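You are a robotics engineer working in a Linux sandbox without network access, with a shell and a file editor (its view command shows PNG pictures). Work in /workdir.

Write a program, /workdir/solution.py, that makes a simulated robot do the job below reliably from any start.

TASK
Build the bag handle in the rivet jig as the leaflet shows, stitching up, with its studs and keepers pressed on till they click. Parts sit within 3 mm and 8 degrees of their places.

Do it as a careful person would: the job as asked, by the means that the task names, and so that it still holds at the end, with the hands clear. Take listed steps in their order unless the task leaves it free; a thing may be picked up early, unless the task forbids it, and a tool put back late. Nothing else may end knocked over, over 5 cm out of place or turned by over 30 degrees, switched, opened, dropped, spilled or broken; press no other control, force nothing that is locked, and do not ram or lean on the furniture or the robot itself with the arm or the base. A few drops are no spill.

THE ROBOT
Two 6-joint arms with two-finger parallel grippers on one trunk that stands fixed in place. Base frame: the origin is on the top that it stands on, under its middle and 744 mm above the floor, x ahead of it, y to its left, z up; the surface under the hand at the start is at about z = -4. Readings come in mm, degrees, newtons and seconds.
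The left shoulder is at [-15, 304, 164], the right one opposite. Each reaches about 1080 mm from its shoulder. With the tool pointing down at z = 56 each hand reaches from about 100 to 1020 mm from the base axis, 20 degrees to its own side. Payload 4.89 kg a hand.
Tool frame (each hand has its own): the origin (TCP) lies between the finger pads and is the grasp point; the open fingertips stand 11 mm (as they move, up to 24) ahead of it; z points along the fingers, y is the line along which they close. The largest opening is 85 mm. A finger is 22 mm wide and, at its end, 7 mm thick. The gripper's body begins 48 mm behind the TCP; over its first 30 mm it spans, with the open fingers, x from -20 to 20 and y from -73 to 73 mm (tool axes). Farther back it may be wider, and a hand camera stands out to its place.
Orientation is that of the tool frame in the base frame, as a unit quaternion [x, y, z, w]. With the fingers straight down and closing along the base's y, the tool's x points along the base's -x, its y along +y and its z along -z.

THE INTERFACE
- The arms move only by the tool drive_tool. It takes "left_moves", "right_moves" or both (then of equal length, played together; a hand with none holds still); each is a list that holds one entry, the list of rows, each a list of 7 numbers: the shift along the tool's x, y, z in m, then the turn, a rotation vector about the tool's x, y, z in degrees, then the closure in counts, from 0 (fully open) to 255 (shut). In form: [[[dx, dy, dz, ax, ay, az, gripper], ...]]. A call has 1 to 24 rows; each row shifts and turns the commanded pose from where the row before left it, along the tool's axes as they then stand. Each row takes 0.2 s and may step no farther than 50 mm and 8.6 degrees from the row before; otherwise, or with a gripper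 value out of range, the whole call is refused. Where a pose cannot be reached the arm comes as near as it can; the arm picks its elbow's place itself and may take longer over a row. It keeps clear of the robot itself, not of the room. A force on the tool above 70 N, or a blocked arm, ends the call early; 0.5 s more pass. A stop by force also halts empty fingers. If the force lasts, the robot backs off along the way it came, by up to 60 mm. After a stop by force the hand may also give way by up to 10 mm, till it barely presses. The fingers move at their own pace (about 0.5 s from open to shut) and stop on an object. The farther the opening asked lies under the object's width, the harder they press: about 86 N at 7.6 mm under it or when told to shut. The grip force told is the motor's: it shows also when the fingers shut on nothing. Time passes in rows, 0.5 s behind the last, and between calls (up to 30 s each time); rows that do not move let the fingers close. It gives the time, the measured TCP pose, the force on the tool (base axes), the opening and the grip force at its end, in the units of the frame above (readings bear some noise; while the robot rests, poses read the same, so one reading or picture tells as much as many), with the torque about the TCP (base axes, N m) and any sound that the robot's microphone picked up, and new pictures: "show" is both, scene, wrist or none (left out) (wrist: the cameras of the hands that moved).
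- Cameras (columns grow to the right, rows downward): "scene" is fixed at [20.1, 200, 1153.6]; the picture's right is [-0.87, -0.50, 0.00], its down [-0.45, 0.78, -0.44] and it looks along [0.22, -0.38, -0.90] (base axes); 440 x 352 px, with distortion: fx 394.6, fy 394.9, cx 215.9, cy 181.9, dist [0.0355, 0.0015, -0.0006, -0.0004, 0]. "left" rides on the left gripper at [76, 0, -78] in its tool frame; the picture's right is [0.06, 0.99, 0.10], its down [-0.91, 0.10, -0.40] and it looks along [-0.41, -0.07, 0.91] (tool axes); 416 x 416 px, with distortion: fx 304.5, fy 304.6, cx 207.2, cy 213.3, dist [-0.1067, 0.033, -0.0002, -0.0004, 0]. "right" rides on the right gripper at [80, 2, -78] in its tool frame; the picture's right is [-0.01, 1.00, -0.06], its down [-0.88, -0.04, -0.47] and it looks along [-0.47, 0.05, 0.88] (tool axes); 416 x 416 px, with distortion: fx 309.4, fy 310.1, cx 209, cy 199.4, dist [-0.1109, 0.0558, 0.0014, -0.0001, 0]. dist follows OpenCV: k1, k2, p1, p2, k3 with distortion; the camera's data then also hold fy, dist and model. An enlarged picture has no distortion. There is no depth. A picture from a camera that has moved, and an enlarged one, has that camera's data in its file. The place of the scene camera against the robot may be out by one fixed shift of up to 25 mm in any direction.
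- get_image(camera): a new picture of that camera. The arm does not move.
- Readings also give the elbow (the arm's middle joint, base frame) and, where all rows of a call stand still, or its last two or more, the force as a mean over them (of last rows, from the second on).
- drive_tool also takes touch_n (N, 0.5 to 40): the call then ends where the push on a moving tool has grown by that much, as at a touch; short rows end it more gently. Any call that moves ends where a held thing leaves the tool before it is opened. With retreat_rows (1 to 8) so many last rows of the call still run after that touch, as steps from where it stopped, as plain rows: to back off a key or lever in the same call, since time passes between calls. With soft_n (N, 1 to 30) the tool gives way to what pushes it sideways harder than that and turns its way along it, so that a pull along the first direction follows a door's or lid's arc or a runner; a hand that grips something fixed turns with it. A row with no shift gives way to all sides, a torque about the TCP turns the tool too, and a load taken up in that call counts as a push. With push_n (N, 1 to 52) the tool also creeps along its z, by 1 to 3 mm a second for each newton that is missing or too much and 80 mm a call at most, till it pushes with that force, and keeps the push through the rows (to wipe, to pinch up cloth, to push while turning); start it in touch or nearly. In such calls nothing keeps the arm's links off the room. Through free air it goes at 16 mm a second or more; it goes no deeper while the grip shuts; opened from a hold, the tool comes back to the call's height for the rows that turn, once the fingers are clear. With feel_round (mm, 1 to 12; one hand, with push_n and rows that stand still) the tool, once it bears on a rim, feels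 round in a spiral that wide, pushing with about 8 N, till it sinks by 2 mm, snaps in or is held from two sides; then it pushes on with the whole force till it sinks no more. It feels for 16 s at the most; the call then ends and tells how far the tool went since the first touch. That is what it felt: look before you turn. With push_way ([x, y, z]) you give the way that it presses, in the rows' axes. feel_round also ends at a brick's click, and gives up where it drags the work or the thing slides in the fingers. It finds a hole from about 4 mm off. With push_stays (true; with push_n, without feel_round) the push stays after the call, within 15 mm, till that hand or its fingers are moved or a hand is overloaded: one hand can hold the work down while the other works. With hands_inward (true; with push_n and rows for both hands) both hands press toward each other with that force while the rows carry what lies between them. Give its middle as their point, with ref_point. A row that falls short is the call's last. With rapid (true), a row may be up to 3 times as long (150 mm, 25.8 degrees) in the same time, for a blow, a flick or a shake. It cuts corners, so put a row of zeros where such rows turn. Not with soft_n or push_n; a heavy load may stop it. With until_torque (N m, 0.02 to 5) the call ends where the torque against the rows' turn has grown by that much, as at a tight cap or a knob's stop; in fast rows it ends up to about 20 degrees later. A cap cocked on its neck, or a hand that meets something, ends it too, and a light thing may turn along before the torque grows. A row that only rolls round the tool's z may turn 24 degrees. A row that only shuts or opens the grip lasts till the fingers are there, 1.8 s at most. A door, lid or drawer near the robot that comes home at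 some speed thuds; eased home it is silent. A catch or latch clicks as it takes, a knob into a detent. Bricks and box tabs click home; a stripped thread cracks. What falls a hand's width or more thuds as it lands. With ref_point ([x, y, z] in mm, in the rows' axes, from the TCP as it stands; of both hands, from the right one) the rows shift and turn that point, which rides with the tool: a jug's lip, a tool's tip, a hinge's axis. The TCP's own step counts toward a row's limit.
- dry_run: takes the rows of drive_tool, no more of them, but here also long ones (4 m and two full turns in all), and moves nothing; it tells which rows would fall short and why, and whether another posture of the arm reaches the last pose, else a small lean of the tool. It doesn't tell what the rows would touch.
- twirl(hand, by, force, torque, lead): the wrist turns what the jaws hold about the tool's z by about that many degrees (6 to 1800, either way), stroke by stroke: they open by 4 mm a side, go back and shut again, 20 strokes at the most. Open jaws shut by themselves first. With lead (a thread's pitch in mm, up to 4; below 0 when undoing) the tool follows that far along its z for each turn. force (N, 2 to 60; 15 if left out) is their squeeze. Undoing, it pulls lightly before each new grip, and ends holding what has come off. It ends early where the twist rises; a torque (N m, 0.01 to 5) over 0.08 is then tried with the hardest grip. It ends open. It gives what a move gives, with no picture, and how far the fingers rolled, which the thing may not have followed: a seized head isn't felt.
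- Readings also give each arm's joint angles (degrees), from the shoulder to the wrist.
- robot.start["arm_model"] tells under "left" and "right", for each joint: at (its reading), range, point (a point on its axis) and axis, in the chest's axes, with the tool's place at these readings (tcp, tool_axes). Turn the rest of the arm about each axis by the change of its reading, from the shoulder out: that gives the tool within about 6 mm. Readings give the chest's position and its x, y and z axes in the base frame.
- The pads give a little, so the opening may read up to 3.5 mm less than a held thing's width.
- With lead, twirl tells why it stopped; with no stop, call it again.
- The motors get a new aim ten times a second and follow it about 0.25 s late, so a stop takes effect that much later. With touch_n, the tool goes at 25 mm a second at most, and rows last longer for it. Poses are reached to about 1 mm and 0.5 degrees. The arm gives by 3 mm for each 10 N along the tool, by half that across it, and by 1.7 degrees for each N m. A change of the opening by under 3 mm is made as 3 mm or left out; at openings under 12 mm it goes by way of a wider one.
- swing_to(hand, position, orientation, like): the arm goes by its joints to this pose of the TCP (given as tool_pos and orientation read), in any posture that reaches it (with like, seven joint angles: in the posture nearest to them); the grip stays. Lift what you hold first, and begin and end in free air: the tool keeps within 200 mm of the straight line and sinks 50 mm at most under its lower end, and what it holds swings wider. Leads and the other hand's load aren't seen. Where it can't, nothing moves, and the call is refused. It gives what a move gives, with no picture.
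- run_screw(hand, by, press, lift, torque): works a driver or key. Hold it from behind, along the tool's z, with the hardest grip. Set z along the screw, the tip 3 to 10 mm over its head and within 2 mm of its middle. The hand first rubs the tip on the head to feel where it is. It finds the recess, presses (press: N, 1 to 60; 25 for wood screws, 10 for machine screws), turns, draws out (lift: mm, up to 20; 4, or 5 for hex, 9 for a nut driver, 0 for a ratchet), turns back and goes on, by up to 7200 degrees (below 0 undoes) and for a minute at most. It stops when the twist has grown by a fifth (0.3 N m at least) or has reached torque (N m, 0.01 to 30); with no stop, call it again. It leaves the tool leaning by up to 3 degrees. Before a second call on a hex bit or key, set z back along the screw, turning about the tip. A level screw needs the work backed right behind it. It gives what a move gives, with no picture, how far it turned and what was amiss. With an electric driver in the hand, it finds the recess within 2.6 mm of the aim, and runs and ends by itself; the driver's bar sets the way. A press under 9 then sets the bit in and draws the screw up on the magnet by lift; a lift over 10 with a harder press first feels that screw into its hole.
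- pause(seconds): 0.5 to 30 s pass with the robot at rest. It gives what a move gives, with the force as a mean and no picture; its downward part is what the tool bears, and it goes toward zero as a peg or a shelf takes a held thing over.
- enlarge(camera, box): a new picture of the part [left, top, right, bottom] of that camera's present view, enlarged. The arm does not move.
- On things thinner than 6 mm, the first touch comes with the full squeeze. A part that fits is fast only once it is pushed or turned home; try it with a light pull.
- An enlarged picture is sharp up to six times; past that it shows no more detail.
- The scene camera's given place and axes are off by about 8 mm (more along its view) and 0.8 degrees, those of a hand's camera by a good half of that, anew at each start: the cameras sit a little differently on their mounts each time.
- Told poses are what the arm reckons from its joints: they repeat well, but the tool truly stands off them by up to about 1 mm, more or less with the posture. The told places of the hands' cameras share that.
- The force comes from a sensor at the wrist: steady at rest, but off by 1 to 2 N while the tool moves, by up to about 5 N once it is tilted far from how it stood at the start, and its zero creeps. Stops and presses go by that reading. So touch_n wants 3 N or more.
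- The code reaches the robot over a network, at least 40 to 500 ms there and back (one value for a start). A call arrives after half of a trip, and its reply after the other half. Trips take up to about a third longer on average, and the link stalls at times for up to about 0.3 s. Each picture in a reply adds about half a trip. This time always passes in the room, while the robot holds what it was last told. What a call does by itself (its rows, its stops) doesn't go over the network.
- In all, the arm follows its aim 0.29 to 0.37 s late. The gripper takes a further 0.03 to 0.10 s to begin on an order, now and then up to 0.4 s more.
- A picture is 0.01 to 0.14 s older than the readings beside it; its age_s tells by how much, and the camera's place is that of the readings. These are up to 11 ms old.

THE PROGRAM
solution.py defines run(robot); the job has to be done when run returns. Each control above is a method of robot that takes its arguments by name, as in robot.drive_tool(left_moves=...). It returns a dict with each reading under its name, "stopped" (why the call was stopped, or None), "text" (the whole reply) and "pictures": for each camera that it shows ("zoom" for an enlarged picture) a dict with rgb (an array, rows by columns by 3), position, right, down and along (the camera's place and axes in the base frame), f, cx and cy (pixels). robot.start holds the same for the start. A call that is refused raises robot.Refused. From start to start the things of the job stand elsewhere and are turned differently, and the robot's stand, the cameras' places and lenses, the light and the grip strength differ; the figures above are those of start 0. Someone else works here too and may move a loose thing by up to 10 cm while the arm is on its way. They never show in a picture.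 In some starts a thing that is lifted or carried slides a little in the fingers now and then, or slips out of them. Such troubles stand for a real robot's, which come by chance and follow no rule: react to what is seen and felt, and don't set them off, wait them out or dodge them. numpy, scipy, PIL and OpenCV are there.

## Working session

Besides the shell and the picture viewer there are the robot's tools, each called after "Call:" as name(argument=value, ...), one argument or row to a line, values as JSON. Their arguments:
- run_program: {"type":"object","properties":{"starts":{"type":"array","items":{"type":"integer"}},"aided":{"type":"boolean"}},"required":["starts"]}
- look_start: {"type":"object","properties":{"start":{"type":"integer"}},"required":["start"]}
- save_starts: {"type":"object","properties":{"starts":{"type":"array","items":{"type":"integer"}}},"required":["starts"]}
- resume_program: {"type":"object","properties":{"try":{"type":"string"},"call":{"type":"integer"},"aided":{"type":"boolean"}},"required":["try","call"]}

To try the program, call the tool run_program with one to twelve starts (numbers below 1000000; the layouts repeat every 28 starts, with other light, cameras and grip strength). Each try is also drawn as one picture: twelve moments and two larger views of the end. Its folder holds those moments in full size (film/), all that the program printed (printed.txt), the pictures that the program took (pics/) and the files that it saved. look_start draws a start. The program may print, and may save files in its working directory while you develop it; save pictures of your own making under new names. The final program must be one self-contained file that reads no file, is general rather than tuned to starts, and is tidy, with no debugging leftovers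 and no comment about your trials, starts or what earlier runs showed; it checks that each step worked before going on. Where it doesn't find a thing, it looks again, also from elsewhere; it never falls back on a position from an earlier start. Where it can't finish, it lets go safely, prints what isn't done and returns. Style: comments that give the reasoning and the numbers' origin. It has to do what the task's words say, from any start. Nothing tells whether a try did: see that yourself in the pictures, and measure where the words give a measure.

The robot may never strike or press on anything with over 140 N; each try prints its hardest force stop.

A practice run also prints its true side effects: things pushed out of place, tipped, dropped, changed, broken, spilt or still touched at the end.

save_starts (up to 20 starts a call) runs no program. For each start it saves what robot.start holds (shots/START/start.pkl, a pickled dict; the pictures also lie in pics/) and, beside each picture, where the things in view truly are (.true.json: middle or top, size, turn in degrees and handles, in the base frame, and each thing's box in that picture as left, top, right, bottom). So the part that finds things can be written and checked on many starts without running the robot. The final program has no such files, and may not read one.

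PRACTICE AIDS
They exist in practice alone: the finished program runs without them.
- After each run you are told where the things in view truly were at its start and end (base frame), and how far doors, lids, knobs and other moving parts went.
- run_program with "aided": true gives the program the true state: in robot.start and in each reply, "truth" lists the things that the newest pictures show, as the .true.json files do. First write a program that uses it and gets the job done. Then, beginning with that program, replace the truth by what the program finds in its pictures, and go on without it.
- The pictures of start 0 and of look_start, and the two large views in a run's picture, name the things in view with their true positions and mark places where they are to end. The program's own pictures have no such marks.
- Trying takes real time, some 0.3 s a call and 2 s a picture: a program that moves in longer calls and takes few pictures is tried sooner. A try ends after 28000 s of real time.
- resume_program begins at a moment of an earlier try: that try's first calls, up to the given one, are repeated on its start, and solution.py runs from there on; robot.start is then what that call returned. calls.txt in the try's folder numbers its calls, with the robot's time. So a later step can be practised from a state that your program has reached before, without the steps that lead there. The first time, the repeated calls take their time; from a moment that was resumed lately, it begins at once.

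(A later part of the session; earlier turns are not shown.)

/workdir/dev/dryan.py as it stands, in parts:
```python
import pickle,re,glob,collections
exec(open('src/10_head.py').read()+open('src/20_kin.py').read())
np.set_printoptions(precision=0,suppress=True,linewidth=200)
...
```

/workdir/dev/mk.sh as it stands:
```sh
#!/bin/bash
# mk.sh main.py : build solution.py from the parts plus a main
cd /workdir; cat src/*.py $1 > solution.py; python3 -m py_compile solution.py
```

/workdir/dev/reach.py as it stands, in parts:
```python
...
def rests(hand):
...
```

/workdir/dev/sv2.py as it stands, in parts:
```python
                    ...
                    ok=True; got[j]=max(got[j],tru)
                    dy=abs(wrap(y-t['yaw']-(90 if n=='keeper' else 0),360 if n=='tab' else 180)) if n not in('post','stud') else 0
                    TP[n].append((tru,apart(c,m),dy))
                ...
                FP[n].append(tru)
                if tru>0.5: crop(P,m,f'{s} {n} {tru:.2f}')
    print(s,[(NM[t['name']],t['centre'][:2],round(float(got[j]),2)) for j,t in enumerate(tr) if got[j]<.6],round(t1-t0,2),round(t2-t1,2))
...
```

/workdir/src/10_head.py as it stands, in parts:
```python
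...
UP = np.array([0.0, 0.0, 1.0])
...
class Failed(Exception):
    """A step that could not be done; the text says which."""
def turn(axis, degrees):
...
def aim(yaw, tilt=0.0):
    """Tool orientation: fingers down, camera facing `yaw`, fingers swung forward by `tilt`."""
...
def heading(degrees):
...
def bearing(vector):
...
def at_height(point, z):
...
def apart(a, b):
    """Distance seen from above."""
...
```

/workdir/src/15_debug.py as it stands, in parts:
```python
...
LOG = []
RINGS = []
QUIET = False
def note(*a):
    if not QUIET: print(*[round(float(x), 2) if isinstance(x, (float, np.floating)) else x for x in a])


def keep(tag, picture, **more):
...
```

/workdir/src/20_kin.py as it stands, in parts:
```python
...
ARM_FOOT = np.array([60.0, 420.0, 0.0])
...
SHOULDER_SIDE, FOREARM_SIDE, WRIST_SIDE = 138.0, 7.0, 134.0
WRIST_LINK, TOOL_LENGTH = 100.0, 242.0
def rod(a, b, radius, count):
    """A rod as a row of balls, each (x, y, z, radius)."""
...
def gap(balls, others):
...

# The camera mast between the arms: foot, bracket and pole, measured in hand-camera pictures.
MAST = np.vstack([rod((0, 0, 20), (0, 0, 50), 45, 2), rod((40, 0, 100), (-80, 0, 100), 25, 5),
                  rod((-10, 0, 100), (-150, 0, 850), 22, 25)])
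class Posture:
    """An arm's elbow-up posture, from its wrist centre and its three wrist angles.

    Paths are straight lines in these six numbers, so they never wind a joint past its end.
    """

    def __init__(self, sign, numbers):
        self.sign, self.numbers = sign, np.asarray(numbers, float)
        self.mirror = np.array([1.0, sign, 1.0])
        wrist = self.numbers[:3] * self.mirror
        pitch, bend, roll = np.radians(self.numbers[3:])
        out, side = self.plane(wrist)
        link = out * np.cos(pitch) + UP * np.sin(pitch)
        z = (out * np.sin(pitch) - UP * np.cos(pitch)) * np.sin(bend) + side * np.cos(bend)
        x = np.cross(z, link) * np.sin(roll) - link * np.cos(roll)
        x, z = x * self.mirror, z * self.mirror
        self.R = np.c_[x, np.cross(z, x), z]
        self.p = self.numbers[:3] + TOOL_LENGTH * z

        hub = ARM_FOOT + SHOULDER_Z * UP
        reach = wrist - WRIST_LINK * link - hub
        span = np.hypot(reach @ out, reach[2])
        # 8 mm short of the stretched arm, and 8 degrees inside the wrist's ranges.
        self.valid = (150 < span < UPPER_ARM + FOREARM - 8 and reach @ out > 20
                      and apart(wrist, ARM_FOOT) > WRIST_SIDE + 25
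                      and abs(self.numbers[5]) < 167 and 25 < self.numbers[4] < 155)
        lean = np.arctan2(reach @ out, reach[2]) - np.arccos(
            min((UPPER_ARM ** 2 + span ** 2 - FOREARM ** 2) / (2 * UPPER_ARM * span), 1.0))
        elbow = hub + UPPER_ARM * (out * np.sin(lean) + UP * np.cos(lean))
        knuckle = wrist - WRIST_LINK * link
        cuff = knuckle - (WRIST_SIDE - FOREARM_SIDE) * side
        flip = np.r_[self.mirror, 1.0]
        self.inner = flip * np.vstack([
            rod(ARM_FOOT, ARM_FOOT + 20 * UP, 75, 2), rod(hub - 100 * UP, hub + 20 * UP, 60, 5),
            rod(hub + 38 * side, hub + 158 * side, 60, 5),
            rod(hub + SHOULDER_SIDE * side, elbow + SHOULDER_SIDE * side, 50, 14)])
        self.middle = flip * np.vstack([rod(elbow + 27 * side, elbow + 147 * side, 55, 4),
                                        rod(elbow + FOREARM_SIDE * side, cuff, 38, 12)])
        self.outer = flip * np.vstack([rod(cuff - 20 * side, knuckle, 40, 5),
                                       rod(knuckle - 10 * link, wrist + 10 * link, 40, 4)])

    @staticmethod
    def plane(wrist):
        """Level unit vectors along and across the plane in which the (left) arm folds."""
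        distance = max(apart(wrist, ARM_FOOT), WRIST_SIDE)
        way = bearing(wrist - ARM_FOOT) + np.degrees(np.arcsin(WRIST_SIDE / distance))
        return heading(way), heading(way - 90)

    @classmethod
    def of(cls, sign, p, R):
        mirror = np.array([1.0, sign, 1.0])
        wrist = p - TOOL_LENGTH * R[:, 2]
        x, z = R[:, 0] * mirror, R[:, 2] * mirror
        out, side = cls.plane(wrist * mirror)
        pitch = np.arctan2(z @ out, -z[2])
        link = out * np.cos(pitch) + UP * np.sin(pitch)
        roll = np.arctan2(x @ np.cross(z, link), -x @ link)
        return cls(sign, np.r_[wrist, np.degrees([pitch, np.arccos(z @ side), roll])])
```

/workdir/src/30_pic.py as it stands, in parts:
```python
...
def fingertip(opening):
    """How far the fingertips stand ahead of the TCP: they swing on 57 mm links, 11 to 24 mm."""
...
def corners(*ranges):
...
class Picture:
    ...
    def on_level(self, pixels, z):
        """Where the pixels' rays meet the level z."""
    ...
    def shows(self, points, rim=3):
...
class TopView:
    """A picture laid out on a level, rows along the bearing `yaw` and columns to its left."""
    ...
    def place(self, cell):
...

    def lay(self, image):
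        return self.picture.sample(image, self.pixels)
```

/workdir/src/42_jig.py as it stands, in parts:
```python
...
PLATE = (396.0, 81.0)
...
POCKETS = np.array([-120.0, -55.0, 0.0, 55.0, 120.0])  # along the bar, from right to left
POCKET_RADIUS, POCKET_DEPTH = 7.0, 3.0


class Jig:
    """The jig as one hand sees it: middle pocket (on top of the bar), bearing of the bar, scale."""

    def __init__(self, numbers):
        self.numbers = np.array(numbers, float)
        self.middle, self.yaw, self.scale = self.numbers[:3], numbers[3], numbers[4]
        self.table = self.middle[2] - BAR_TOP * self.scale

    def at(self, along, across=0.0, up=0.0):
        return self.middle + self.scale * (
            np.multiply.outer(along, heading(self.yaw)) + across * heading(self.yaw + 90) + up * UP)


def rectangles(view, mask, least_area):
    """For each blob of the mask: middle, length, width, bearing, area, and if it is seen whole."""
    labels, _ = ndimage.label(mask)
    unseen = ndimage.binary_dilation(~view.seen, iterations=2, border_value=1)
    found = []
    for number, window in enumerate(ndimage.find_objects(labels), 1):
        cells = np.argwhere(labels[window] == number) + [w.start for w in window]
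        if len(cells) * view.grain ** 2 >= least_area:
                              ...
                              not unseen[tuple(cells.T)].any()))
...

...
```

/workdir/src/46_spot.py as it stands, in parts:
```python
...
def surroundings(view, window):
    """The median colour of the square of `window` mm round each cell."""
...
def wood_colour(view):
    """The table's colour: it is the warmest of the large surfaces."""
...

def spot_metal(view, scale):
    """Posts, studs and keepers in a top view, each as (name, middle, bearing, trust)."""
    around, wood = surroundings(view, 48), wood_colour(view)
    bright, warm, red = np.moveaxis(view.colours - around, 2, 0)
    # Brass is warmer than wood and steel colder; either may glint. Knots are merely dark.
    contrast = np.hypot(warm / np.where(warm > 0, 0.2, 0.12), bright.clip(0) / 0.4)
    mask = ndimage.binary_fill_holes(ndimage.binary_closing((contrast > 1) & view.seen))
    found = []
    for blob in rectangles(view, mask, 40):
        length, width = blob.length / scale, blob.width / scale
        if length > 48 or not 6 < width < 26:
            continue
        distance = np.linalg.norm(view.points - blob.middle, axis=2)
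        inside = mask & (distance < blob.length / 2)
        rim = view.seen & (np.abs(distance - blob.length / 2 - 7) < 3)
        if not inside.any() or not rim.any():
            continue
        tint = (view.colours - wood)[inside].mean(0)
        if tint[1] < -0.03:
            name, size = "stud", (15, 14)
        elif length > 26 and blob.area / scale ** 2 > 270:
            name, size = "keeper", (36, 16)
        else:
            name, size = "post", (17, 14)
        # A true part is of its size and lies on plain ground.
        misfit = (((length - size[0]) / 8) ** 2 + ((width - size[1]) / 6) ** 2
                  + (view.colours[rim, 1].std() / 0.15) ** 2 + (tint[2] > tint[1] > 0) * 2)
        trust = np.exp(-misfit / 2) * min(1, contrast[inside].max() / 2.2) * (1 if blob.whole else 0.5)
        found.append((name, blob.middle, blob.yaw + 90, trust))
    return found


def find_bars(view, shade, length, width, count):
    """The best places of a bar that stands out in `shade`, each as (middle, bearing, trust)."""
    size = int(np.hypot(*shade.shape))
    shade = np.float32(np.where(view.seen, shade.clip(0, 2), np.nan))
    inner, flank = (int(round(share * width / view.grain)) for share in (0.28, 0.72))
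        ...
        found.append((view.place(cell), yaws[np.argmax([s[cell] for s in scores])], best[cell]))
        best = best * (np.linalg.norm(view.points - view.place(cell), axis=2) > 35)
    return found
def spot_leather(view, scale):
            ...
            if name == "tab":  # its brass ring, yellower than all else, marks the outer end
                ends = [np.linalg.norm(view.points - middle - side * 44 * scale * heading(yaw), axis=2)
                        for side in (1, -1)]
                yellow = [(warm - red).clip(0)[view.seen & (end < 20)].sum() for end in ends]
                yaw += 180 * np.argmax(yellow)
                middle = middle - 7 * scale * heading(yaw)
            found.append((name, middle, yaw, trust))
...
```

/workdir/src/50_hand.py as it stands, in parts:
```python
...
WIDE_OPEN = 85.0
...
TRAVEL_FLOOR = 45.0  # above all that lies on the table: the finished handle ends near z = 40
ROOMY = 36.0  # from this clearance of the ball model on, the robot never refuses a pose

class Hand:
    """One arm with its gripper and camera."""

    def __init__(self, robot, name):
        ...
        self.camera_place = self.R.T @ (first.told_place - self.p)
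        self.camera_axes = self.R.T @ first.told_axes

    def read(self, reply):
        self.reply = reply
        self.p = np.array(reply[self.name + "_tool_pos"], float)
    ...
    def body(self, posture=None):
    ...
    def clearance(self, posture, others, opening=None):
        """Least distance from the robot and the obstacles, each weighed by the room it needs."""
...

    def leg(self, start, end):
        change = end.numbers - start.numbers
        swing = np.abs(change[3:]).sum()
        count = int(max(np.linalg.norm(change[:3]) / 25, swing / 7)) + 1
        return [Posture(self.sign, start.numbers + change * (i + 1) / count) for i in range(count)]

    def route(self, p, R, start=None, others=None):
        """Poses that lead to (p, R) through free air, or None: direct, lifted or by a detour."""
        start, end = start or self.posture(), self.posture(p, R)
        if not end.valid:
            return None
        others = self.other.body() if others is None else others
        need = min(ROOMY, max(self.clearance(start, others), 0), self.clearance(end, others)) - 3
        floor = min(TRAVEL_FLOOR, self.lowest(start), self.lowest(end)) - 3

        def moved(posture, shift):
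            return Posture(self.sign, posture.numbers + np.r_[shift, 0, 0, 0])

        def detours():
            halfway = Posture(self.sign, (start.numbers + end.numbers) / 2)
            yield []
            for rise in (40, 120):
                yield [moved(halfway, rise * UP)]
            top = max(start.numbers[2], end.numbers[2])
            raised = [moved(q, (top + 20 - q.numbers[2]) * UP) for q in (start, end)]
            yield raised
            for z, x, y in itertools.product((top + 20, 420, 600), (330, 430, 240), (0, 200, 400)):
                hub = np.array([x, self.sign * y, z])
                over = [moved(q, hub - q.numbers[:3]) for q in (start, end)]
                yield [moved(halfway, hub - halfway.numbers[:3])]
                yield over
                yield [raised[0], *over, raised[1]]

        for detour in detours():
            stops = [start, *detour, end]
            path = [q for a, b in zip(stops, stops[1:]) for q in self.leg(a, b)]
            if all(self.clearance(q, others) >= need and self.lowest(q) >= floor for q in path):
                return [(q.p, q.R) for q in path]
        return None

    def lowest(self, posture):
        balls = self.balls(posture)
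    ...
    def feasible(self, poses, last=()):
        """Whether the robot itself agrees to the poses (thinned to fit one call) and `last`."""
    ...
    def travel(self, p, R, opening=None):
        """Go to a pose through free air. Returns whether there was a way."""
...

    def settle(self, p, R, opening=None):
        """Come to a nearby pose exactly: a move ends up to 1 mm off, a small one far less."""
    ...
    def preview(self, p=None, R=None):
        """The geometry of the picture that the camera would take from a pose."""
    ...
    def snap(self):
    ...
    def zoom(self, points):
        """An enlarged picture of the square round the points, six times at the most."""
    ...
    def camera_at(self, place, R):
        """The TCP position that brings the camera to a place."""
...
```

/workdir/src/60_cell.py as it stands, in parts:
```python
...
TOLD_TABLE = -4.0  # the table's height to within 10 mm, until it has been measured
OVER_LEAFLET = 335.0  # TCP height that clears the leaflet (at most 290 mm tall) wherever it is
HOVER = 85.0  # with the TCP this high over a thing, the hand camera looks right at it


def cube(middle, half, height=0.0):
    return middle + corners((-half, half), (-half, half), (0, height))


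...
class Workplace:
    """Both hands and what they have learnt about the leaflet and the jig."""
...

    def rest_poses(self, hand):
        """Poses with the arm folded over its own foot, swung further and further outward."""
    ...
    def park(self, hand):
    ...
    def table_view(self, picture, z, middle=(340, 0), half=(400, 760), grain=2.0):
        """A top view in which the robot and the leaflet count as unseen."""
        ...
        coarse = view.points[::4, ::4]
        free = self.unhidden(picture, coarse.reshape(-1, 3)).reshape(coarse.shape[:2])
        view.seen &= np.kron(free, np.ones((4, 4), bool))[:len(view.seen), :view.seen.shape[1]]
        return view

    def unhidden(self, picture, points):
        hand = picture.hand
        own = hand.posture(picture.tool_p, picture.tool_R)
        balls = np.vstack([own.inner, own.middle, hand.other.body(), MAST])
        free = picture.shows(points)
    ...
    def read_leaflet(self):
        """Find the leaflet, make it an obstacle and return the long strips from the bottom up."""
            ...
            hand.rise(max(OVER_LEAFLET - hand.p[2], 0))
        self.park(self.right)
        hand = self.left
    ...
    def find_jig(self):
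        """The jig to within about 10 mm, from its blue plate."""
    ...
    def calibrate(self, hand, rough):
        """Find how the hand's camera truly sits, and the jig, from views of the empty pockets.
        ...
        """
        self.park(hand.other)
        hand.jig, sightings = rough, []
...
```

View /workdir/out/a.png

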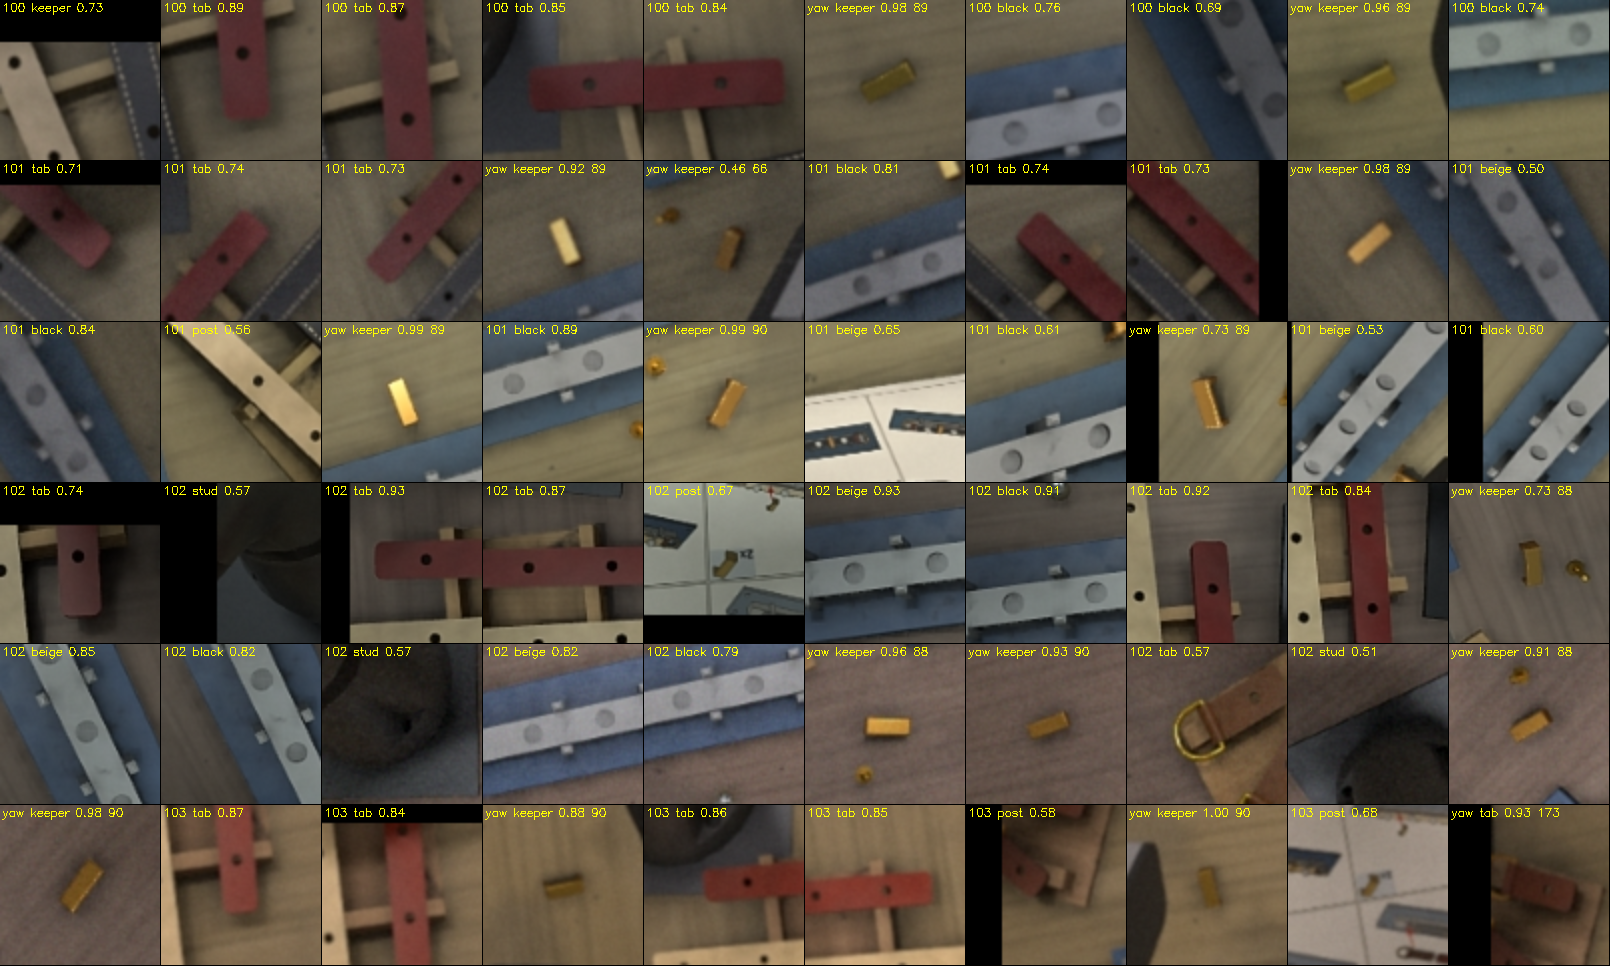

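```bash
cd /workdir && python3 - <<'E'
import re
def sub(f,a,b):
    s=open(f).read(); assert s.count(a)==1,(f,a,s.count(a)); open(f,'w').write(s.replace(a,b))
s=open('src/46_spot.py').read()
a=s.index('def spot_metal'); b=s.index('def find_bars')
s=s[:a]+'''def spot_metal(view, scale):
    """Posts, studs and keepers in a top view, each as (name, middle, bearing, trust)."""
    tints = view.colours - wood_colour(view)
    bright, warm, _ = np.moveaxis(view.colours - surroundings(view, 48), 2, 0)
    # Brass is warmer than wood and steel colder; either may glint. Knots are merely dark.
    contrast = np.hypot(warm / np.where(warm > 0, 0.2, 0.12), bright.clip(0) / 0.4)
    # Where a part merges with a plate's corner, its brass or its glint still tells.
    brass = (tints[..., 1] > 0.2) & (tints[..., 1] > tints[..., 2] + 0.1)
    glint = ndimage.binary_dilation(ndimage.white_tophat(tints[..., 0], 7) > 0.35, iterations=3)
    found = []
    for mask, weight in ((contrast > 1, 1.0), (brass, 0.9), (glint & ~brass, 0.5)):
        mask = ndimage.binary_fill_holes(ndimage.binary_closing(mask & view.seen))
        for blob in rectangles(view, mask, 40):
            length, width = blob.length / scale, blob.width / scale
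            if length > 48 or not 6 < width < 26:
                continue
            distance = view.distance(blob.middle)
            inside = mask & (distance < blob.length / 2)
            rim = view.seen & (np.abs(distance - blob.length / 2 - 7) < 3)
            if not inside.any() or not rim.any():
                continue
            if tints[inside, 1].mean() < -0.03:
                name, size = "stud", (15, 14)
            elif length > 26 and blob.area / scale ** 2 > 270:
                name, size = "keeper", (36, 16)
            else:
                name, size = "post", (17, 14)
            # A true part is of its size, stands out well and mostly lies on plain ground.
            trust = np.exp(-((length - size[0]) / 11) ** 2 - ((width - size[1]) / 8) ** 2
                           - min(tints[rim, 1].std() / 0.2, 0.8) ** 2)
            trust *= weight * min(1, contrast[inside].max() / 2.2) * (1 if blob.whole else 0.6)
            found.append((name, blob.middle, blob.yaw + 90, trust))
    return found


'''+s[b:]
open('src/46_spot.py','w').write(s)
sub('src/46_spot.py',"(np.linalg.norm(view.points - view.place(cell), axis=2) > 35)","(view.distance(view.place(cell)) > 35)")
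sub('src/46_spot.py','''    size = int(np.hypot(*shade.shape))
''','''    if (shade[view.seen] > 0.6).sum() * view.grain ** 2 < 0.3 * length * width:
        return []
    size = int(np.hypot(*shade.shape))
''')
sub('src/46_spot.py','''                ends = [np.linalg.norm(view.points - middle - side * 44 * scale * heading(yaw), axis=2)
                        for side in (1, -1)]
                yellow = [(warm - red).clip(0)[view.seen & (end < 20)].sum() for end in ends]
                yaw += 180 * np.argmax(yellow)
''','''                ends = [view.distance(middle + way * scale * heading(yaw)) < 22 for way in (44, -44)]
                yellow = [(warm - red > 0.12)[view.seen & end].sum() for end in ends]
                trust *= np.clip(np.ptp(yellow) * view.grain ** 2 / 150, 0.3, 1)
                yaw += 180 * np.argmax(yellow)
''')
sub('src/30_pic.py','''    def lay(self''','''    def distance(self, point):
        return np.hypot(self.points[..., 0] - point[0], self.points[..., 1] - point[1])

    def lay(self''')
# polar postures
s=open('src/20_kin.py').read()
s=s.replace('''"""An arm's elbow-up posture, from its wrist centre and its three wrist angles.''','''"""An arm's elbow-up posture: swing, reach and height of its wrist, and the wrist's angles.''')
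s=s.replace('''        self.mirror = np.array([1.0, sign, 1.0])
        wrist = self.numbers[:3] * self.mirror
        pitch, bend, roll = np.radians(self.numbers[3:])
        out, side = self.plane(wrist)
''','''        mirror = np.array([1.0, sign, 1.0])
        out, side = heading(numbers[0]), heading(numbers[0] - 90)
        wrist = ARM_FOOT + numbers[1] * out + WRIST_SIDE * side + numbers[2] * UP
        pitch, bend, roll = np.radians(self.numbers[3:])
''')
s=s.replace("x * self.mirror, z * self.mirror","x * mirror, z * mirror").replace("self.p = self.numbers[:3] +","self.p = wrist * mirror +").replace("np.r_[self.mirror, 1.0]","np.r_[mirror, 1.0]")
s=s.replace("and apart(wrist, ARM_FOOT) > WRIST_SIDE + 25\n","and abs(numbers[0]) < 165 and numbers[1] > 80\n").replace("abs(self.numbers[5]) < 167 and 25 < self.numbers[4]","abs(numbers[5]) < 167 and 25 < numbers[4]")
a=s.index('    @staticmethod'); b=s.index('    @classmethod')
s=s[:a]+s[b:]
s=s.replace('''        wrist = p - TOOL_LENGTH * R[:, 2]
''','''        wrist = (p - TOOL_LENGTH * R[:, 2]) * mirror - ARM_FOOT
''').replace('''        out, side = cls.plane(wrist * mirror)
''','''        reach = np.sqrt(max(wrist[:2] @ wrist[:2] - WRIST_SIDE ** 2, 0))
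        swing = bearing(wrist) + bearing((reach, WRIST_SIDE))
        out, side = heading(swing), heading(swing - 90)
''').replace("return cls(sign, np.r_[wrist, np.degrees([pitch, np.arccos(z @ side), roll])])","return cls(sign, [swing, reach, wrist[2], *np.degrees([pitch, np.arccos(z @ side), roll])])")
open('src/20_kin.py','w').write(s)
s=open('src/50_hand.py').read()
a=s.index('    def leg('); b=s.index('    def lowest')
s=s[:a]+'''    def leg(self, start, end):
        """Postures from one set of numbers to another, some 25 mm or 7 degrees apart."""
        change = end - start
        arc = np.radians(change[0]) * np.hypot(max(start[1], end[1]), WRIST_SIDE)
        count = int(max(np.linalg.norm([arc, *change[1:3]]) / 25, np.abs(change[3:]).sum() / 7)) + 1
        return (Posture(self.sign, start + change * (i + 1) / count) for i in range(count))

    def route(self, p, R):
        """Poses that lead to (p, R) through free air, or None: direct, lifted or drawn in."""
        start, end, others = self.posture(), self.posture(p, R), self.other.body()
        if not end.valid:
            return None
        need = min(ROOMY, max(self.clearance(start, others), 0), self.clearance(end, others)) - 3
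        floor = min(TRAVEL_FLOOR, self.lowest(start), self.lowest(end)) - 3
        a, b = start.numbers, end.numbers
        top = max(a[2], b[2]) + 20

        def via(numbers, height, reach=None, swing=None):
            return np.r_[swing or numbers[0], reach or numbers[1], height, numbers[3:]]

        def detours():
            yield []
            yield [via((a + b) / 2, top + 20)]
            yield [via(a, top), via(b, top)]
            for height, reach in itertools.product((top, 450, 620), (380, 300, 480)):
                yield [via((a + b) / 2, height, reach)]
                for swing in (None, (a[0] + b[0]) / 2, -25):  # where the wrist does its turning
                    yield [via(a, height, reach, swing), via(b, height, reach, swing)]
                yield [via(a, height), via(a, height, reach), via(b, height, reach), via(b, height)]

        for detour in detours():
            stops, path = [a, *detour, b], []
            for posture in itertools.chain(*map(self.leg, stops, stops[1:])):
                if self.clearance(posture, others) < need or self.lowest(posture) < floor:
                    break
                path.append((posture.p, posture.R))
            else:
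                return path
        return None

'''+s[b:]
open('src/50_hand.py','w').write(s)
sub('src/15_debug.py',"    if not QUIET: print(*[round(float(x), 2) if isinstance(x, (float, np.floating)) else x for x in a])",
"    line = ' '.join(str(round(float(x), 2) if isinstance(x, (float, np.floating)) else x) for x in a)\n    NOTES.append(line)\n    if not QUIET: print(line)")
sub('src/15_debug.py',"QUIET = False","QUIET = False\nNOTES = []")
E
sed -i "s/-(90 if n=='keeper' else 0)//; s/if tru>0.5: crop/if tru>0.3 and n not in ('black','beige'): crop/" dev/sv2.py; python3 dev/sv2.py
cat > dev/ed.py <<'E'
def sub(f,a,b):
    f='/workdir/src/'+f; s=open(f).read(); assert s.count(a)==1,(f,a,s.count(a)); open(f,'w').write(s.replace(a,b))
def cut(f,a,b,new):
    f='/workdir/src/'+f; s=open(f).read(); assert s.count(a)==1,(f,a,s.count(a)); i=s.index(a); j=s.index(b,i) if b else len(s); open(f,'w').write(s[:i]+new+s[j:])
E
```

```text
100 [('keeper', [372.0, -264.0], 0.47), ('post', [156.0, -349.0], 0.47)] 0.19 0.79
101 [('black', [172.0, 215.0], 0.54)] 0.28 1.14
102 [('black', [129.0, 155.0], 0.0)] 0.36 1.41
103 [] 0.29 1.01
104 [] 0.25 1.2
105 [('post', [260.0, -48.0], 0.48)] 0.25 1.07
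106 [] 0.3 1.15
107 [('stud', [121.0, -68.0], 0.52)] 0.2 0.94
108 [] 0.22 1.26
109 [] 0.23 1.24
110 [('keeper', [158.0, -358.0], 0.44), ('stud', [82.0, -316.0], 0.59)] 0.22 1.06
111 [('keeper', [169.0, -522.0], 0.33)] 0.33 0.95
beige 32 [0.45 0.67 0.88 0.98] [ 5.74  1.06 33.35  1.63] FP [0.93 0.85 0.69 0.53 0.27]
black 24 [0.43 0.64 0.78 0.95] [ 7.07  0.41 43.95  1.67] FP [0.95 0.91 0.89 0.84 0.75]
core 28 [0.27 0.68 0.93 0.98] [ 5.07  1.35 14.22  2.93] FP [0.36 0.35 0.34 0.32 0.24]
keeper 120 [0.35 0.67 0.81 0.96] [ 4.42  0.57 12.24  2.24] FP [0.71 0.6  0.55 0.46 0.34]
post 380 [0.19 0.52 0.83 0.96] [ 4.99  0.   10.77  0.  ] FP [0.82 0.69 0.65 0.59 0.51]
tab 82 [0.27 0.58 0.82 0.94] [ 6.    5.84 15.19  8.43] FP [0.93 0.93 0.92 0.84 0.55]
stud 364 [0.27 0.46 0.49 0.97] [ 4.95  0.   10.77  0.  ] FP [1.   0.98 0.97 0.56 0.48]
```

View /workdir/out/a.png

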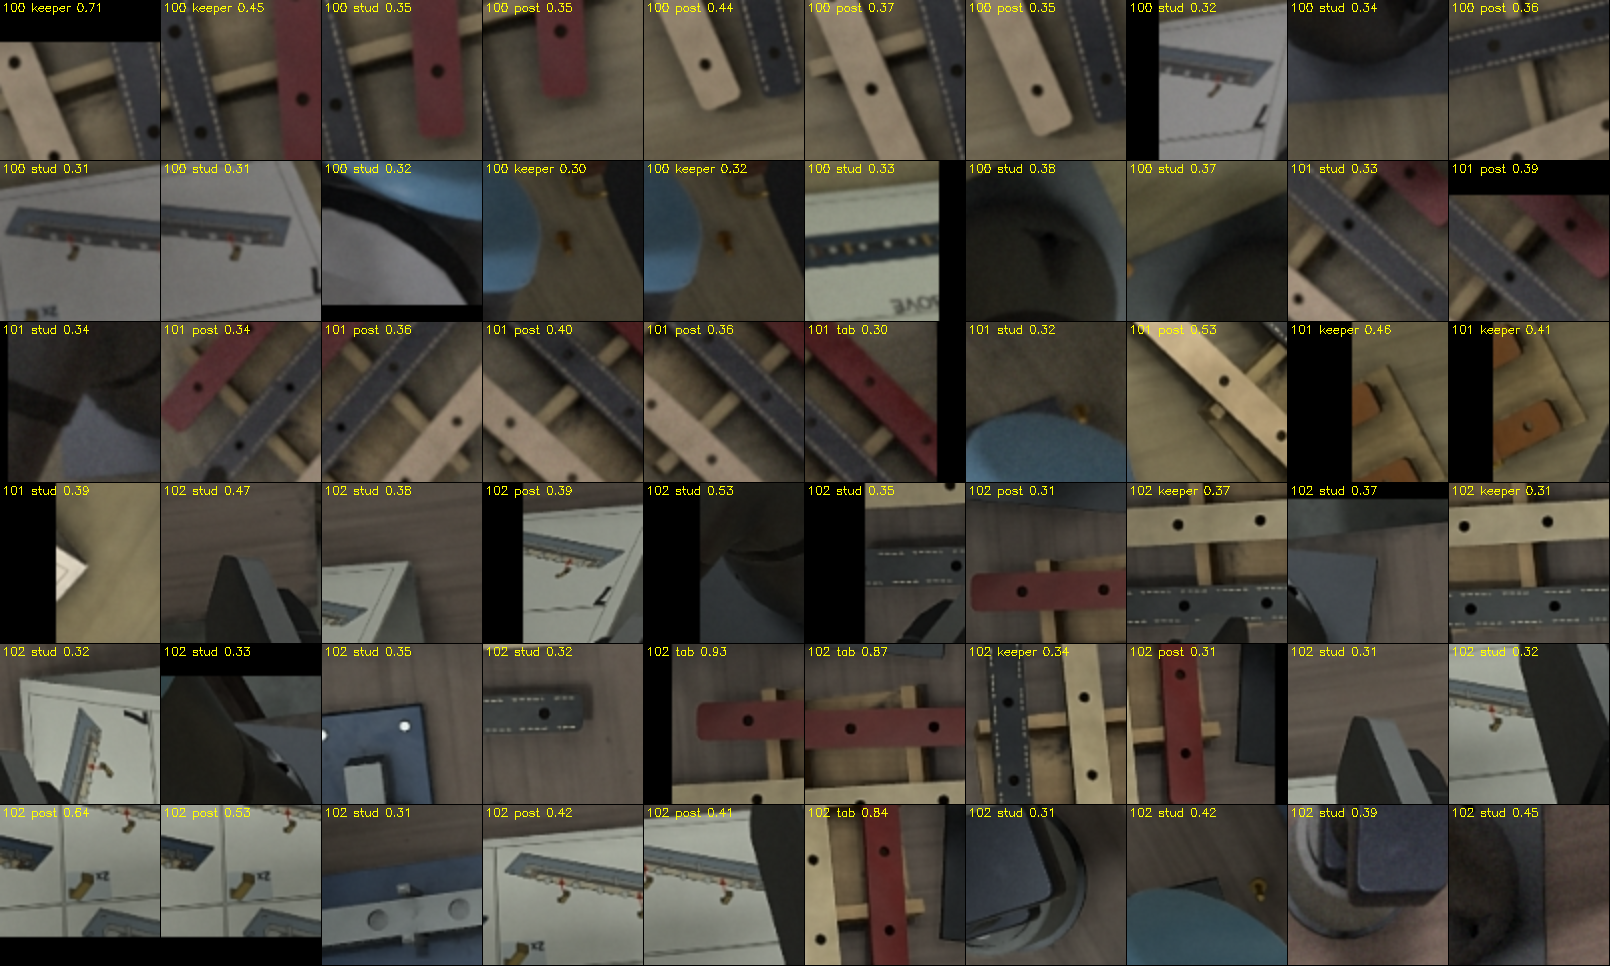

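```bash
cd /workdir && cat > src/44_parts.py <<'E'
# ---------------------------------------------------------------------------------------------
# The parts
# ---------------------------------------------------------------------------------------------
def lathe(*profile):
    """Corners of a round body, from (radius, height) pairs."""
    return np.array([radius * heading(angle) + z * UP
                     for radius, z in profile for angle in range(0, 360, 10)])


def slab(start, end, thickness):
    """Corners of a piece of leather, whose corners are rounded."""
    return np.vstack([lathe((4, 0), (4, thickness))[::3] + centre
                      for centre in corners((start + 4, end - 4), (-8.5, 8.5), [0])])


# A part's frame has its origin under its middle (a tab's: under its hole), x along the handle
# and y the way the fingers close. `bodies` are its convex pieces, `holes` lie along x, `width`
# is what the fingers meet, `grips` are the places (x, z) for the fingertips, the best one first.
Kind = collections.namedtuple("Kind", "bodies holes width grips round")
LEATHER, HOLE_RADIUS = 3.5, 3.75
LONG_STRIP = Kind([slab(-145, 145, LEATHER)], POCKETS, 25.0,
                  [(x, -0.5) for x in (0, 57, -57, 87, -87)], False)
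KINDS = {
    "post": Kind([lathe((6.5, 0), (6.5, 3)), lathe((3, 3), (3, 17.5), (2, 19))],
                 (), 6.0, [(0, 9)], True),
    "stud": Kind([lathe((7.5, 0), (7.5, 6), (7, 8.5), (5.5, 11), (3, 12.5), (0, 13))],
                 (), 15.0, [(0, 2)], True),
    "keeper": Kind([corners((-6, 6), (-16, 16), (0, 11.5))], (), 32.0, [(0, 3)], False),
    "tab": Kind([slab(-22, 36, LEATHER)], (0,), 25.0, [(-9, -0.5)], False),
    "core": Kind([slab(-90, 90, LEATHER)], POCKETS[1:4], 25.0, LONG_STRIP.grips[:3], False),
    "beige": LONG_STRIP,
    "black": LONG_STRIP,
}


class Part:
    """A part at a pose, with the trust (0 to 1) that it is really there."""

    def __init__(self, name, p, R, scale, trust=1.0):
        self.name, self.p, self.R, self.scale, self.trust = name, p, R, scale, trust
        self.kind, self.yaw = KINDS[name], bearing(R[:, 0])

    def at(self, points):
        return self.p + self.scale * np.asarray(points) @ self.R.T

    def moved(self, p, R):
        """The same part in the frame in which its present frame has the pose (p, R)."""
        return Part(self.name, p + R @ self.p, R @ self.R, self.scale, self.trust)

    def bounds(self):
        points = np.vstack(self.kind.bodies)
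        return points.min(0), points.max(0)

    def box(self, spare=0.0):
        low, high = self.bounds()
        return self.at(corners(*zip(low - (spare, spare, 0), high + (spare, spare, 0))))

    def balls(self):
        """A row of balls as wide as the part."""
        low, high = self.bounds()
        radius = min((high - low)[:2]) / 2
        middle, reach = (low + high) / 2, np.r_[(high - low)[:2] / 2 - radius, 0]
        return rod(*self.at([middle - reach, middle + reach]), radius * self.scale,
                   int(reach.max() / 5) + 1)


E
python3 - <<'E'
exec(open('/workdir/dev/ed.py').read())
sub('42_jig.py','''class Jig:''','''GUIDES = (-132.0, -32.0, 32.0, 132.0)  # pairs of 8 mm pins that flank the strips


class Jig:''')
sub('42_jig.py','''POCKET_DEPTH = 7.0, 3.0


''','''POCKET_DEPTH = 7.0, 3.0
''')
sub('42_jig.py','''

def rectangles''','''
    def covers(self, points, spare=0.0):
        offset = (points - self.middle) @ turn("z", self.yaw)[:, :2] / self.scale
        return (np.abs(offset) < np.array(PLATE) / 2 + spare).all(-1)

    def balls(self):
        """Balls along the rim of the plate."""
        x, y = np.array(PLATE) / 2 - 6
        rim = [self.at(*corner) for corner in ((x, y), (x, -y), (-x, -y), (-x, y), (x, y))]
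        return np.vstack([rod(a, b, 6, 50) for a, b in zip(rim, rim[1:])])

    def guides(self):
        return np.array([[*self.at(along, across), 4.0] for along, across in corners(GUIDES, (-17, 17))])


def rectangles''')
cut('60_cell.py','    def rest_poses','    def unhidden','''    def table_view(self, picture, z, grain=2.0):
        """A top view of the table, in which the robot and the leaflet count as unseen."""
        frame = picture.on_level(corners(*[(0, len(picture.rgb))] * 2), z)[:, :2].clip(*TABLE)
        low, high = frame.min(0), frame.max(0)
        view = TopView(picture, at_height((low + high) / 2, z), (high - low) / 2 + 10, grain)
        coarse = view.points[::4, ::4]
        free = self.unhidden(picture, coarse.reshape(-1, 3)).reshape(coarse.shape[:2])
        view.seen &= np.kron(free, np.ones((4, 4), bool))[:len(view.seen), :view.seen.shape[1]]
        return view

''')
sub('60_cell.py','self.park(self.right)','self.right.park()')
sub('60_cell.py','self.park(hand.other)','hand.other.park()')
sub('60_cell.py','OVER_LEAFLET = 335.0  # TCP height that clears the leaflet (at most 290 mm tall) wherever it is\n','TABLE = np.array([[-20.0, -740.0], [720.0, 680.0]])  # corners of the area to be searched\n')
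sub('50_hand.py','''

class Hand:''','''OVER_LEAFLET = 335.0  # TCP height that clears the leaflet (at most 290 mm tall) wherever it is
# Where an idle arm waits (swing, reach, wrist height): folded over its foot or, to let the other
# hand at a part beside that foot, drawn up slim with its shoulder turned away.
RESTS = [(25, 300, OVER_LEAFLET + TOOL_LENGTH)] + [(swing, 200, 800) for swing in (0, 80, 120, 155)]


class Hand:''')
sub('50_hand.py','''        self.camera_axes = self.R.T @ first.told_axes
''','''        self.camera_axes = self.R.T @ first.told_axes
        self.rests = [Posture(self.sign, [*rest, 0, 90, 0]) for rest in RESTS]
        self.resting_bodies = [self.body(rest) for rest in self.rests]
''')
sub('50_hand.py','''    def settle(''','''    def park(self, index=0):
        rest = self.rests[index]
        if np.linalg.norm(self.p - rest.p) > 20 and not self.travel(rest.p, rest.R):
            # Far round, the way leads through the slim posture.
            slim = self.rests[1]
            if not (self.travel(slim.p, slim.R) and self.travel(rest.p, rest.R)):
                raise Failed(f"the {self.name} arm finds no way to its rest")

    def trouble(self, poses, opening=None):
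        """How awkward the poses are (0: not at all), and the other arm's best rest for them."""
        postures = [self.posture(p, R) for p, R in poses]
        if not all(posture.valid for posture in postures):
            return np.inf, 0
        far = np.array([[0, 0, 9e3, 0]])
        own = min(self.clearance(posture, far, opening) for posture in postures)
        body = np.vstack([np.vstack([q.inner, q.middle, self.balls(q, opening)]) for q in postures])
        costs = []
        for index, others in enumerate(self.other.resting_bodies):
            room = min(own, gap(body, others))
            costs.append(np.inf if room < 8 else 2 * max(ROOMY + 4 - room, 0) + (index and 8 + index))
            if room >= min(own, ROOMY + 4):
                break
        # Keep the wrist's last joint near its middle, and spare it needless turning.
        roll, present = postures[0].numbers[5], self.posture().numbers[5]
        strain = abs(roll - present) / 40 + abs(roll) / 60 + max(abs(roll) - 150, 0)
        return min(costs) + strain, int(np.argmin(costs))

    def settle(''')
E
cat > src/70_find.py <<'E'
# ---------------------------------------------------------------------------------------------
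# Keeping track of the loose parts
# ---------------------------------------------------------------------------------------------
REST_TOP = {"tab": 17.0, "core": 19.0, "beige": 19.0, "black": 19.0}  # their rests' heights


class Stock:
    """Where loose parts have been sighted, and which of the table has not been looked at."""

    def __init__(self, place):
        self.place, self.sightings = place, []
        self.cells = corners(*(np.arange(low, high, 30) for low, high in TABLE.T), [place.table])
        self.unseen = np.ones(len(self.cells), bool)
        self.dice = np.random.default_rng(0)

    def scan(self, picture, on_jig=False):
        """Note the parts that a picture shows."""
        place = self.place
        for spot, height, grain in ((spot_leather, 22, 3.0), (spot_metal, 7, 1.5)):
            view = place.table_view(picture, place.table + height, grain)
            view.seen &= ~picture.hand.jig.covers(view.points, 1)
            if view.seen.sum() < 400:
                continue
            for name, middle, yaw, trust in spot(view, place.scale):
                foot = at_height(middle, place.table + REST_TOP.get(name, 0) * place.scale)
                self.add(Part(name, foot, turn("z", yaw), place.scale, trust))

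    def add(self, part):
        twins = [other for other in self.sightings
                 if other.name == part.name and gap(other.balls(), part.balls()) < -3]
        if part.trust > max([other.trust for other in twins] + [0.2]):
            self.sightings = [other for other in self.sightings if other not in twins] + [part]

    def forget(self, part):
        """Strike out whatever was sighted at a part's place."""
        self.sightings = [other for other in self.sightings
                          if flat_gap(other.balls(), part.balls()) > -3]

    def likely(self, name):
        """Sightings of one kind as (trust, part), the likeliest first."""
        leather = [part for part in self.sightings if len(part.kind.holes) and part.trust > 0.6]
        rated = []
        for part in self.sightings:
            if part.name == name:
                # Rails, rings and holes pass for small parts, and a piece of the core for a tab.
                doubtful = any(len(other.kind.holes) > len(part.kind.holes)
                               and flat_gap(other.balls(), part.balls()) < 8 for other in leather)
                rated.append((part.trust * (0.5 if doubtful else 1), part))
        return sorted(rated, key=lambda pair: -pair[0])

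    def look_further(self):
        """Take the picture that shows most of the unseen table. Returns whether there was one."""
        place, cells = self.place, self.cells[self.unseen]
        worth = np.exp(-((cells[:, 0] - 300) / 350) ** 2 - ((cells[:, 1] + 50) / 650) ** 2)
        views = []
        for cell in self.dice.permutation(cells)[:70]:
            for hand in place.hands:
                R = aim(self.dice.uniform(-180, 180), self.dice.uniform(-22, 5))
                p = hand.camera_at(cell - self.dice.uniform(370, 440) * R @ hand.camera_axes[:, 2], R)
                posture = hand.posture(p, R)
                trouble, rest = hand.trouble([(p, R)])
                # Side walls may stand anywhere beyond the arms' feet.
                if trouble < 25 and rest < 2 and np.abs(hand.balls(posture)[:, 1]).max() < 640:
                    shown = place.unhidden(hand.preview(p, R), cells, hand.other.resting_bodies[rest])
                    busy = np.linalg.norm(hand.other.p - hand.other.rests[rest].p) < 20
                    views.append((worth[shown].sum() * (1.5 if busy else 1), hand, rest, p, R))
        for gain, hand, rest, p, R in sorted(views, key=lambda view: -view[0])[:6]:
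            if gain < 0.6:
                break
            hand.other.park(rest)
            if hand.travel(p, R, WIDE_OPEN):
                picture = keep("survey", hand.snap())
                self.scan(picture)
                # A part at the edge of the view may be missed, so only count what lies well inside.
                self.unseen &= ~np.all([place.unhidden(picture, self.cells + shift, hand.other.body())
                                        for shift in corners((-14, 14), (-14, 14), [0])], 0)
                note("view", hand.name, p, round(gain), self.unseen.sum())
                return True
        return False

    def survey(self, wanted):
        """Look round until the wanted numbers of parts have been sighted well."""
        for _ in range(14):
            if all(sum(trust > 0.7 for trust, _ in self.likely(name)) >= count
                   for name, count in wanted.items()) or not self.look_further():
                break


E
python3 - <<'E'
exec(open('/workdir/dev/ed.py').read())
sub('60_cell.py','def unhidden(self, picture, points):','def unhidden(self, picture, points, other_arm):')
sub('60_cell.py','own.middle, hand.other.body(), MAST','own.middle, other_arm, MAST')
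sub('60_cell.py','''        free = self.unhidden(picture, coarse.reshape(-1, 3)).reshape(coarse.shape[:2])
        view.seen &= np.kron(free, np.ones((4, 4), bool))[:len(view.seen), :view.seen.shape[1]]''','''        free = self.unhidden(picture, coarse.reshape(-1, 3), picture.hand.other.body())
        free = np.kron(free.reshape(coarse.shape[:2]), np.ones((4, 4), bool))
        view.seen &= free[:view.seen.shape[0], :view.seen.shape[1]]''')
sub('20_kin.py','''# The camera mast''','''def flat_gap(balls, others):
    """The gap as seen from above."""
    return gap(balls * (1, 1, 0, 1), others * (1, 1, 0, 1))


# The camera mast''')
E
cat > src/80_build.py <<'E'
# ---------------------------------------------------------------------------------------------
# Picking up
# ---------------------------------------------------------------------------------------------
KIT = {"post": 5, "beige": 1, "black": 1, "core": 1, "tab": 2, "stud": 5, "keeper": 2}
Grasp = collections.namedtuple("Grasp", "hand grip yaw tilt")


def grasp_pose(part, grasp):
    """The tool pose that brings the lowest bit of the pads to the grip's place on the part."""
    R = aim(grasp.yaw + (0 if part.kind.round else part.yaw), grasp.tilt)
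    lowward = -np.sign(R[2, 0]) * R[:, 0]
    share = min(abs(grasp.tilt) / 45, 1)  # tilted pads hold with their lower corner
    tips = (part.at((grasp.grip[0], 0, grasp.grip[1])) - 11 * share * lowward
            - 11 * (1 - share) * lowward[2] * UP)
    return tips - fingertip(part.kind.width * part.scale) * R[:, 2], R


def finger_balls(p, R, opening):
    half = opening / 2 + 4.5
    tips = corners((-8, -3, 3, 8), (-half, half), [fingertip(opening) - 5])
    return np.c_[tips @ R.T + p, np.full(len(tips), 4.5)]


def grasps(place, part, neighbours, opening, hover):
    """Ways to take the part, each as (cost, grasp, the other arm's rest), the best first."""
    yaws = range(0, 360, 20) if part.kind.round else (0, 180)
    found = []
    for tilt in (0, 8, -8, 16, -16, 24, -24, 32, -32, 40, -40):
        tilt_cost = abs(tilt) * (3 if len(part.kind.holes) > 1 else 1)
        if sum(cost < tilt_cost for cost, _, _ in found) >= 3:
            break
        for hand, grip, yaw in itertools.product(place.hands, part.kind.grips, yaws):
            grasp = Grasp(hand, grip, yaw, tilt)
            p, R = grasp_pose(part, grasp)
            cost, rest = hand.trouble([(p - back * R[:, 2], R) for back in (0, hover)], opening)
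            if cost < np.inf:
                cost += tilt_cost + abs(grip[0]) / 5
                cost += 6 * max(6 - flat_gap(finger_balls(p, R, opening), neighbours), 0)
                cost += 6 * (np.linalg.norm(hand.other.p - hand.other.rests[rest].p) > 20)
                found.append((cost, grasp, rest))
    return sorted(found, key=lambda option: option[0])


E
cat > dev/main_hover.py <<'E'
def run(robot):
    global QUIET
    QUIET = True
    W = Workplace(robot)
    try:
        W.read_leaflet(); rough = W.find_jig()
        for h in W.hands:
            W.calibrate(h, rough); rough = h.jig
        S = Stock(W); t0 = time.time(); S.survey(KIT); note('survey', time.time() - t0, h.reply['t'])
        parts = [p for n, c in KIT.items() for t, p in S.likely(n)[:c]]
        for n in KIT: note(n, [(round(float(t), 2), *map(int, p.p[:2])) for t, p in S.likely(n)])
        for part in parts:
            nb = np.vstack([W.left.jig.balls()] + [o.balls() for o in parts if o is not part])
            op = part.kind.width * W.scale + 14
            t0 = time.time()
            hov = 150 if len(part.kind.holes) > 1 else 45
            for i, (cost, g, rest) in enumerate(grasps(W, part, nb, op, hov)[:20]):
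                h = g.hand; p, R = grasp_pose(part, g)
                h.other.park(rest)
                if h.travel(p - hov * R[:, 2], R, max(op, 40)):
                    ok = h.feasible([(p, R)])
                    note(part.name, part.p, i, cost, h.name, g[1:], rest, ok, time.time() - t0)
                    keep('hover', h.zoom(part.box(10)), part=(part.name, part.p, part.R, part.scale))
                    if hov > 100:
                        h.travel(p - 40 * R[:, 2], R)
                        keep('low', h.snap(), part=(part.name, part.p, part.R, part.scale))
                    if ok: break
            else: print('NO GRASP', part.name, part.p)
    finally:
        pickle.dump(LOG, open('log.pkl', 'wb')); open('notes.txt', 'w').write('\n'.join(NOTES) + '\n')
E
dev/mk.sh dev/main_hover.py
```

```text
(no output)
```

Call:
run_program(
  starts=[26],
)

```text
start 26: the program crashed; ended at 318 s after 184 calls; force stops 6, the hardest at 108 N; side effects: none; picture: runs/013_start26/film.png
truly, at the start (base frame, mm): beige lining strip middle [288.0, 278.0, 18.0], turned 160.0 degrees; red core strip middle [310.0, 332.0, 18.0], turned -33.0 degrees; stitched black top strip middle [262.0, 236.0, 18.0], turned 164.0 degrees; brown ring tab middle [208.0, -316.0, 18.0], turned -85.0 degrees; brown ring tab middle [267.0, -311.0, 18.0], turned -85.0 degrees; brass keeper middle [158.0, -358.0, 3.0], turned -73.0 degrees; brass keeper middle [49.0, -212.0, 3.0], turned -12.0 degrees; silver dome stud middle [265.0, 101.0, 4.0], turned 110.0 degrees; silver dome stud middle [82.0, -316.0, 4.0], turned 86.0 degrees; leaflet middle [543.0, -94.0, 135.0], turned -89.0 degrees
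truly, at the end (base frame, mm): beige lining strip middle [288.0, 278.0, 18.0], turned 160.0 degrees; red core strip middle [310.0, 332.0, 18.0], turned -33.0 degrees; brown ring tab middle [208.0, -316.0, 18.0], turned -85.0 degrees; brown ring tab middle [267.0, -311.0, 18.0], turned -85.0 degrees; brass rivet post middle [327.0, -230.0, 7.0], turned -150.0 degrees; brass rivet post middle [341.0, -17.0, 7.0], turned -108.0 degrees; brass keeper middle [158.0, -358.0, 3.0], turned -73.0 degrees; brass keeper middle [49.0, -212.0, 3.0], turned -12.0 degrees; silver dome stud middle [265.0, 101.0, 4.0], turned 110.0 degrees; silver dome stud middle [308.0, -93.0, 4.0], turned 15.0 degrees; silver dome stud middle [82.0, -316.0, 4.0], turned 86.0 degrees; silver dome stud middle [274.0, -78.0, 4.0], turned 41.0 degrees; tab rest middle [237.0, -310.0, 7.0], turned -85.0 degrees; leaflet middle [543.0, -94.0, 135.0], turned -89.0 degrees
Traceback (most recent call last):
  File "solution.py", line 1190, in run
    h.other.park(rest)
    ~~~~~~~~~~~~^^^^^^
  File "solution.py", line 845, in park
    raise Failed(f"the {self.name} arm finds no way to its rest")
<run_path>.Failed: the right arm finds no way to its rest
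```

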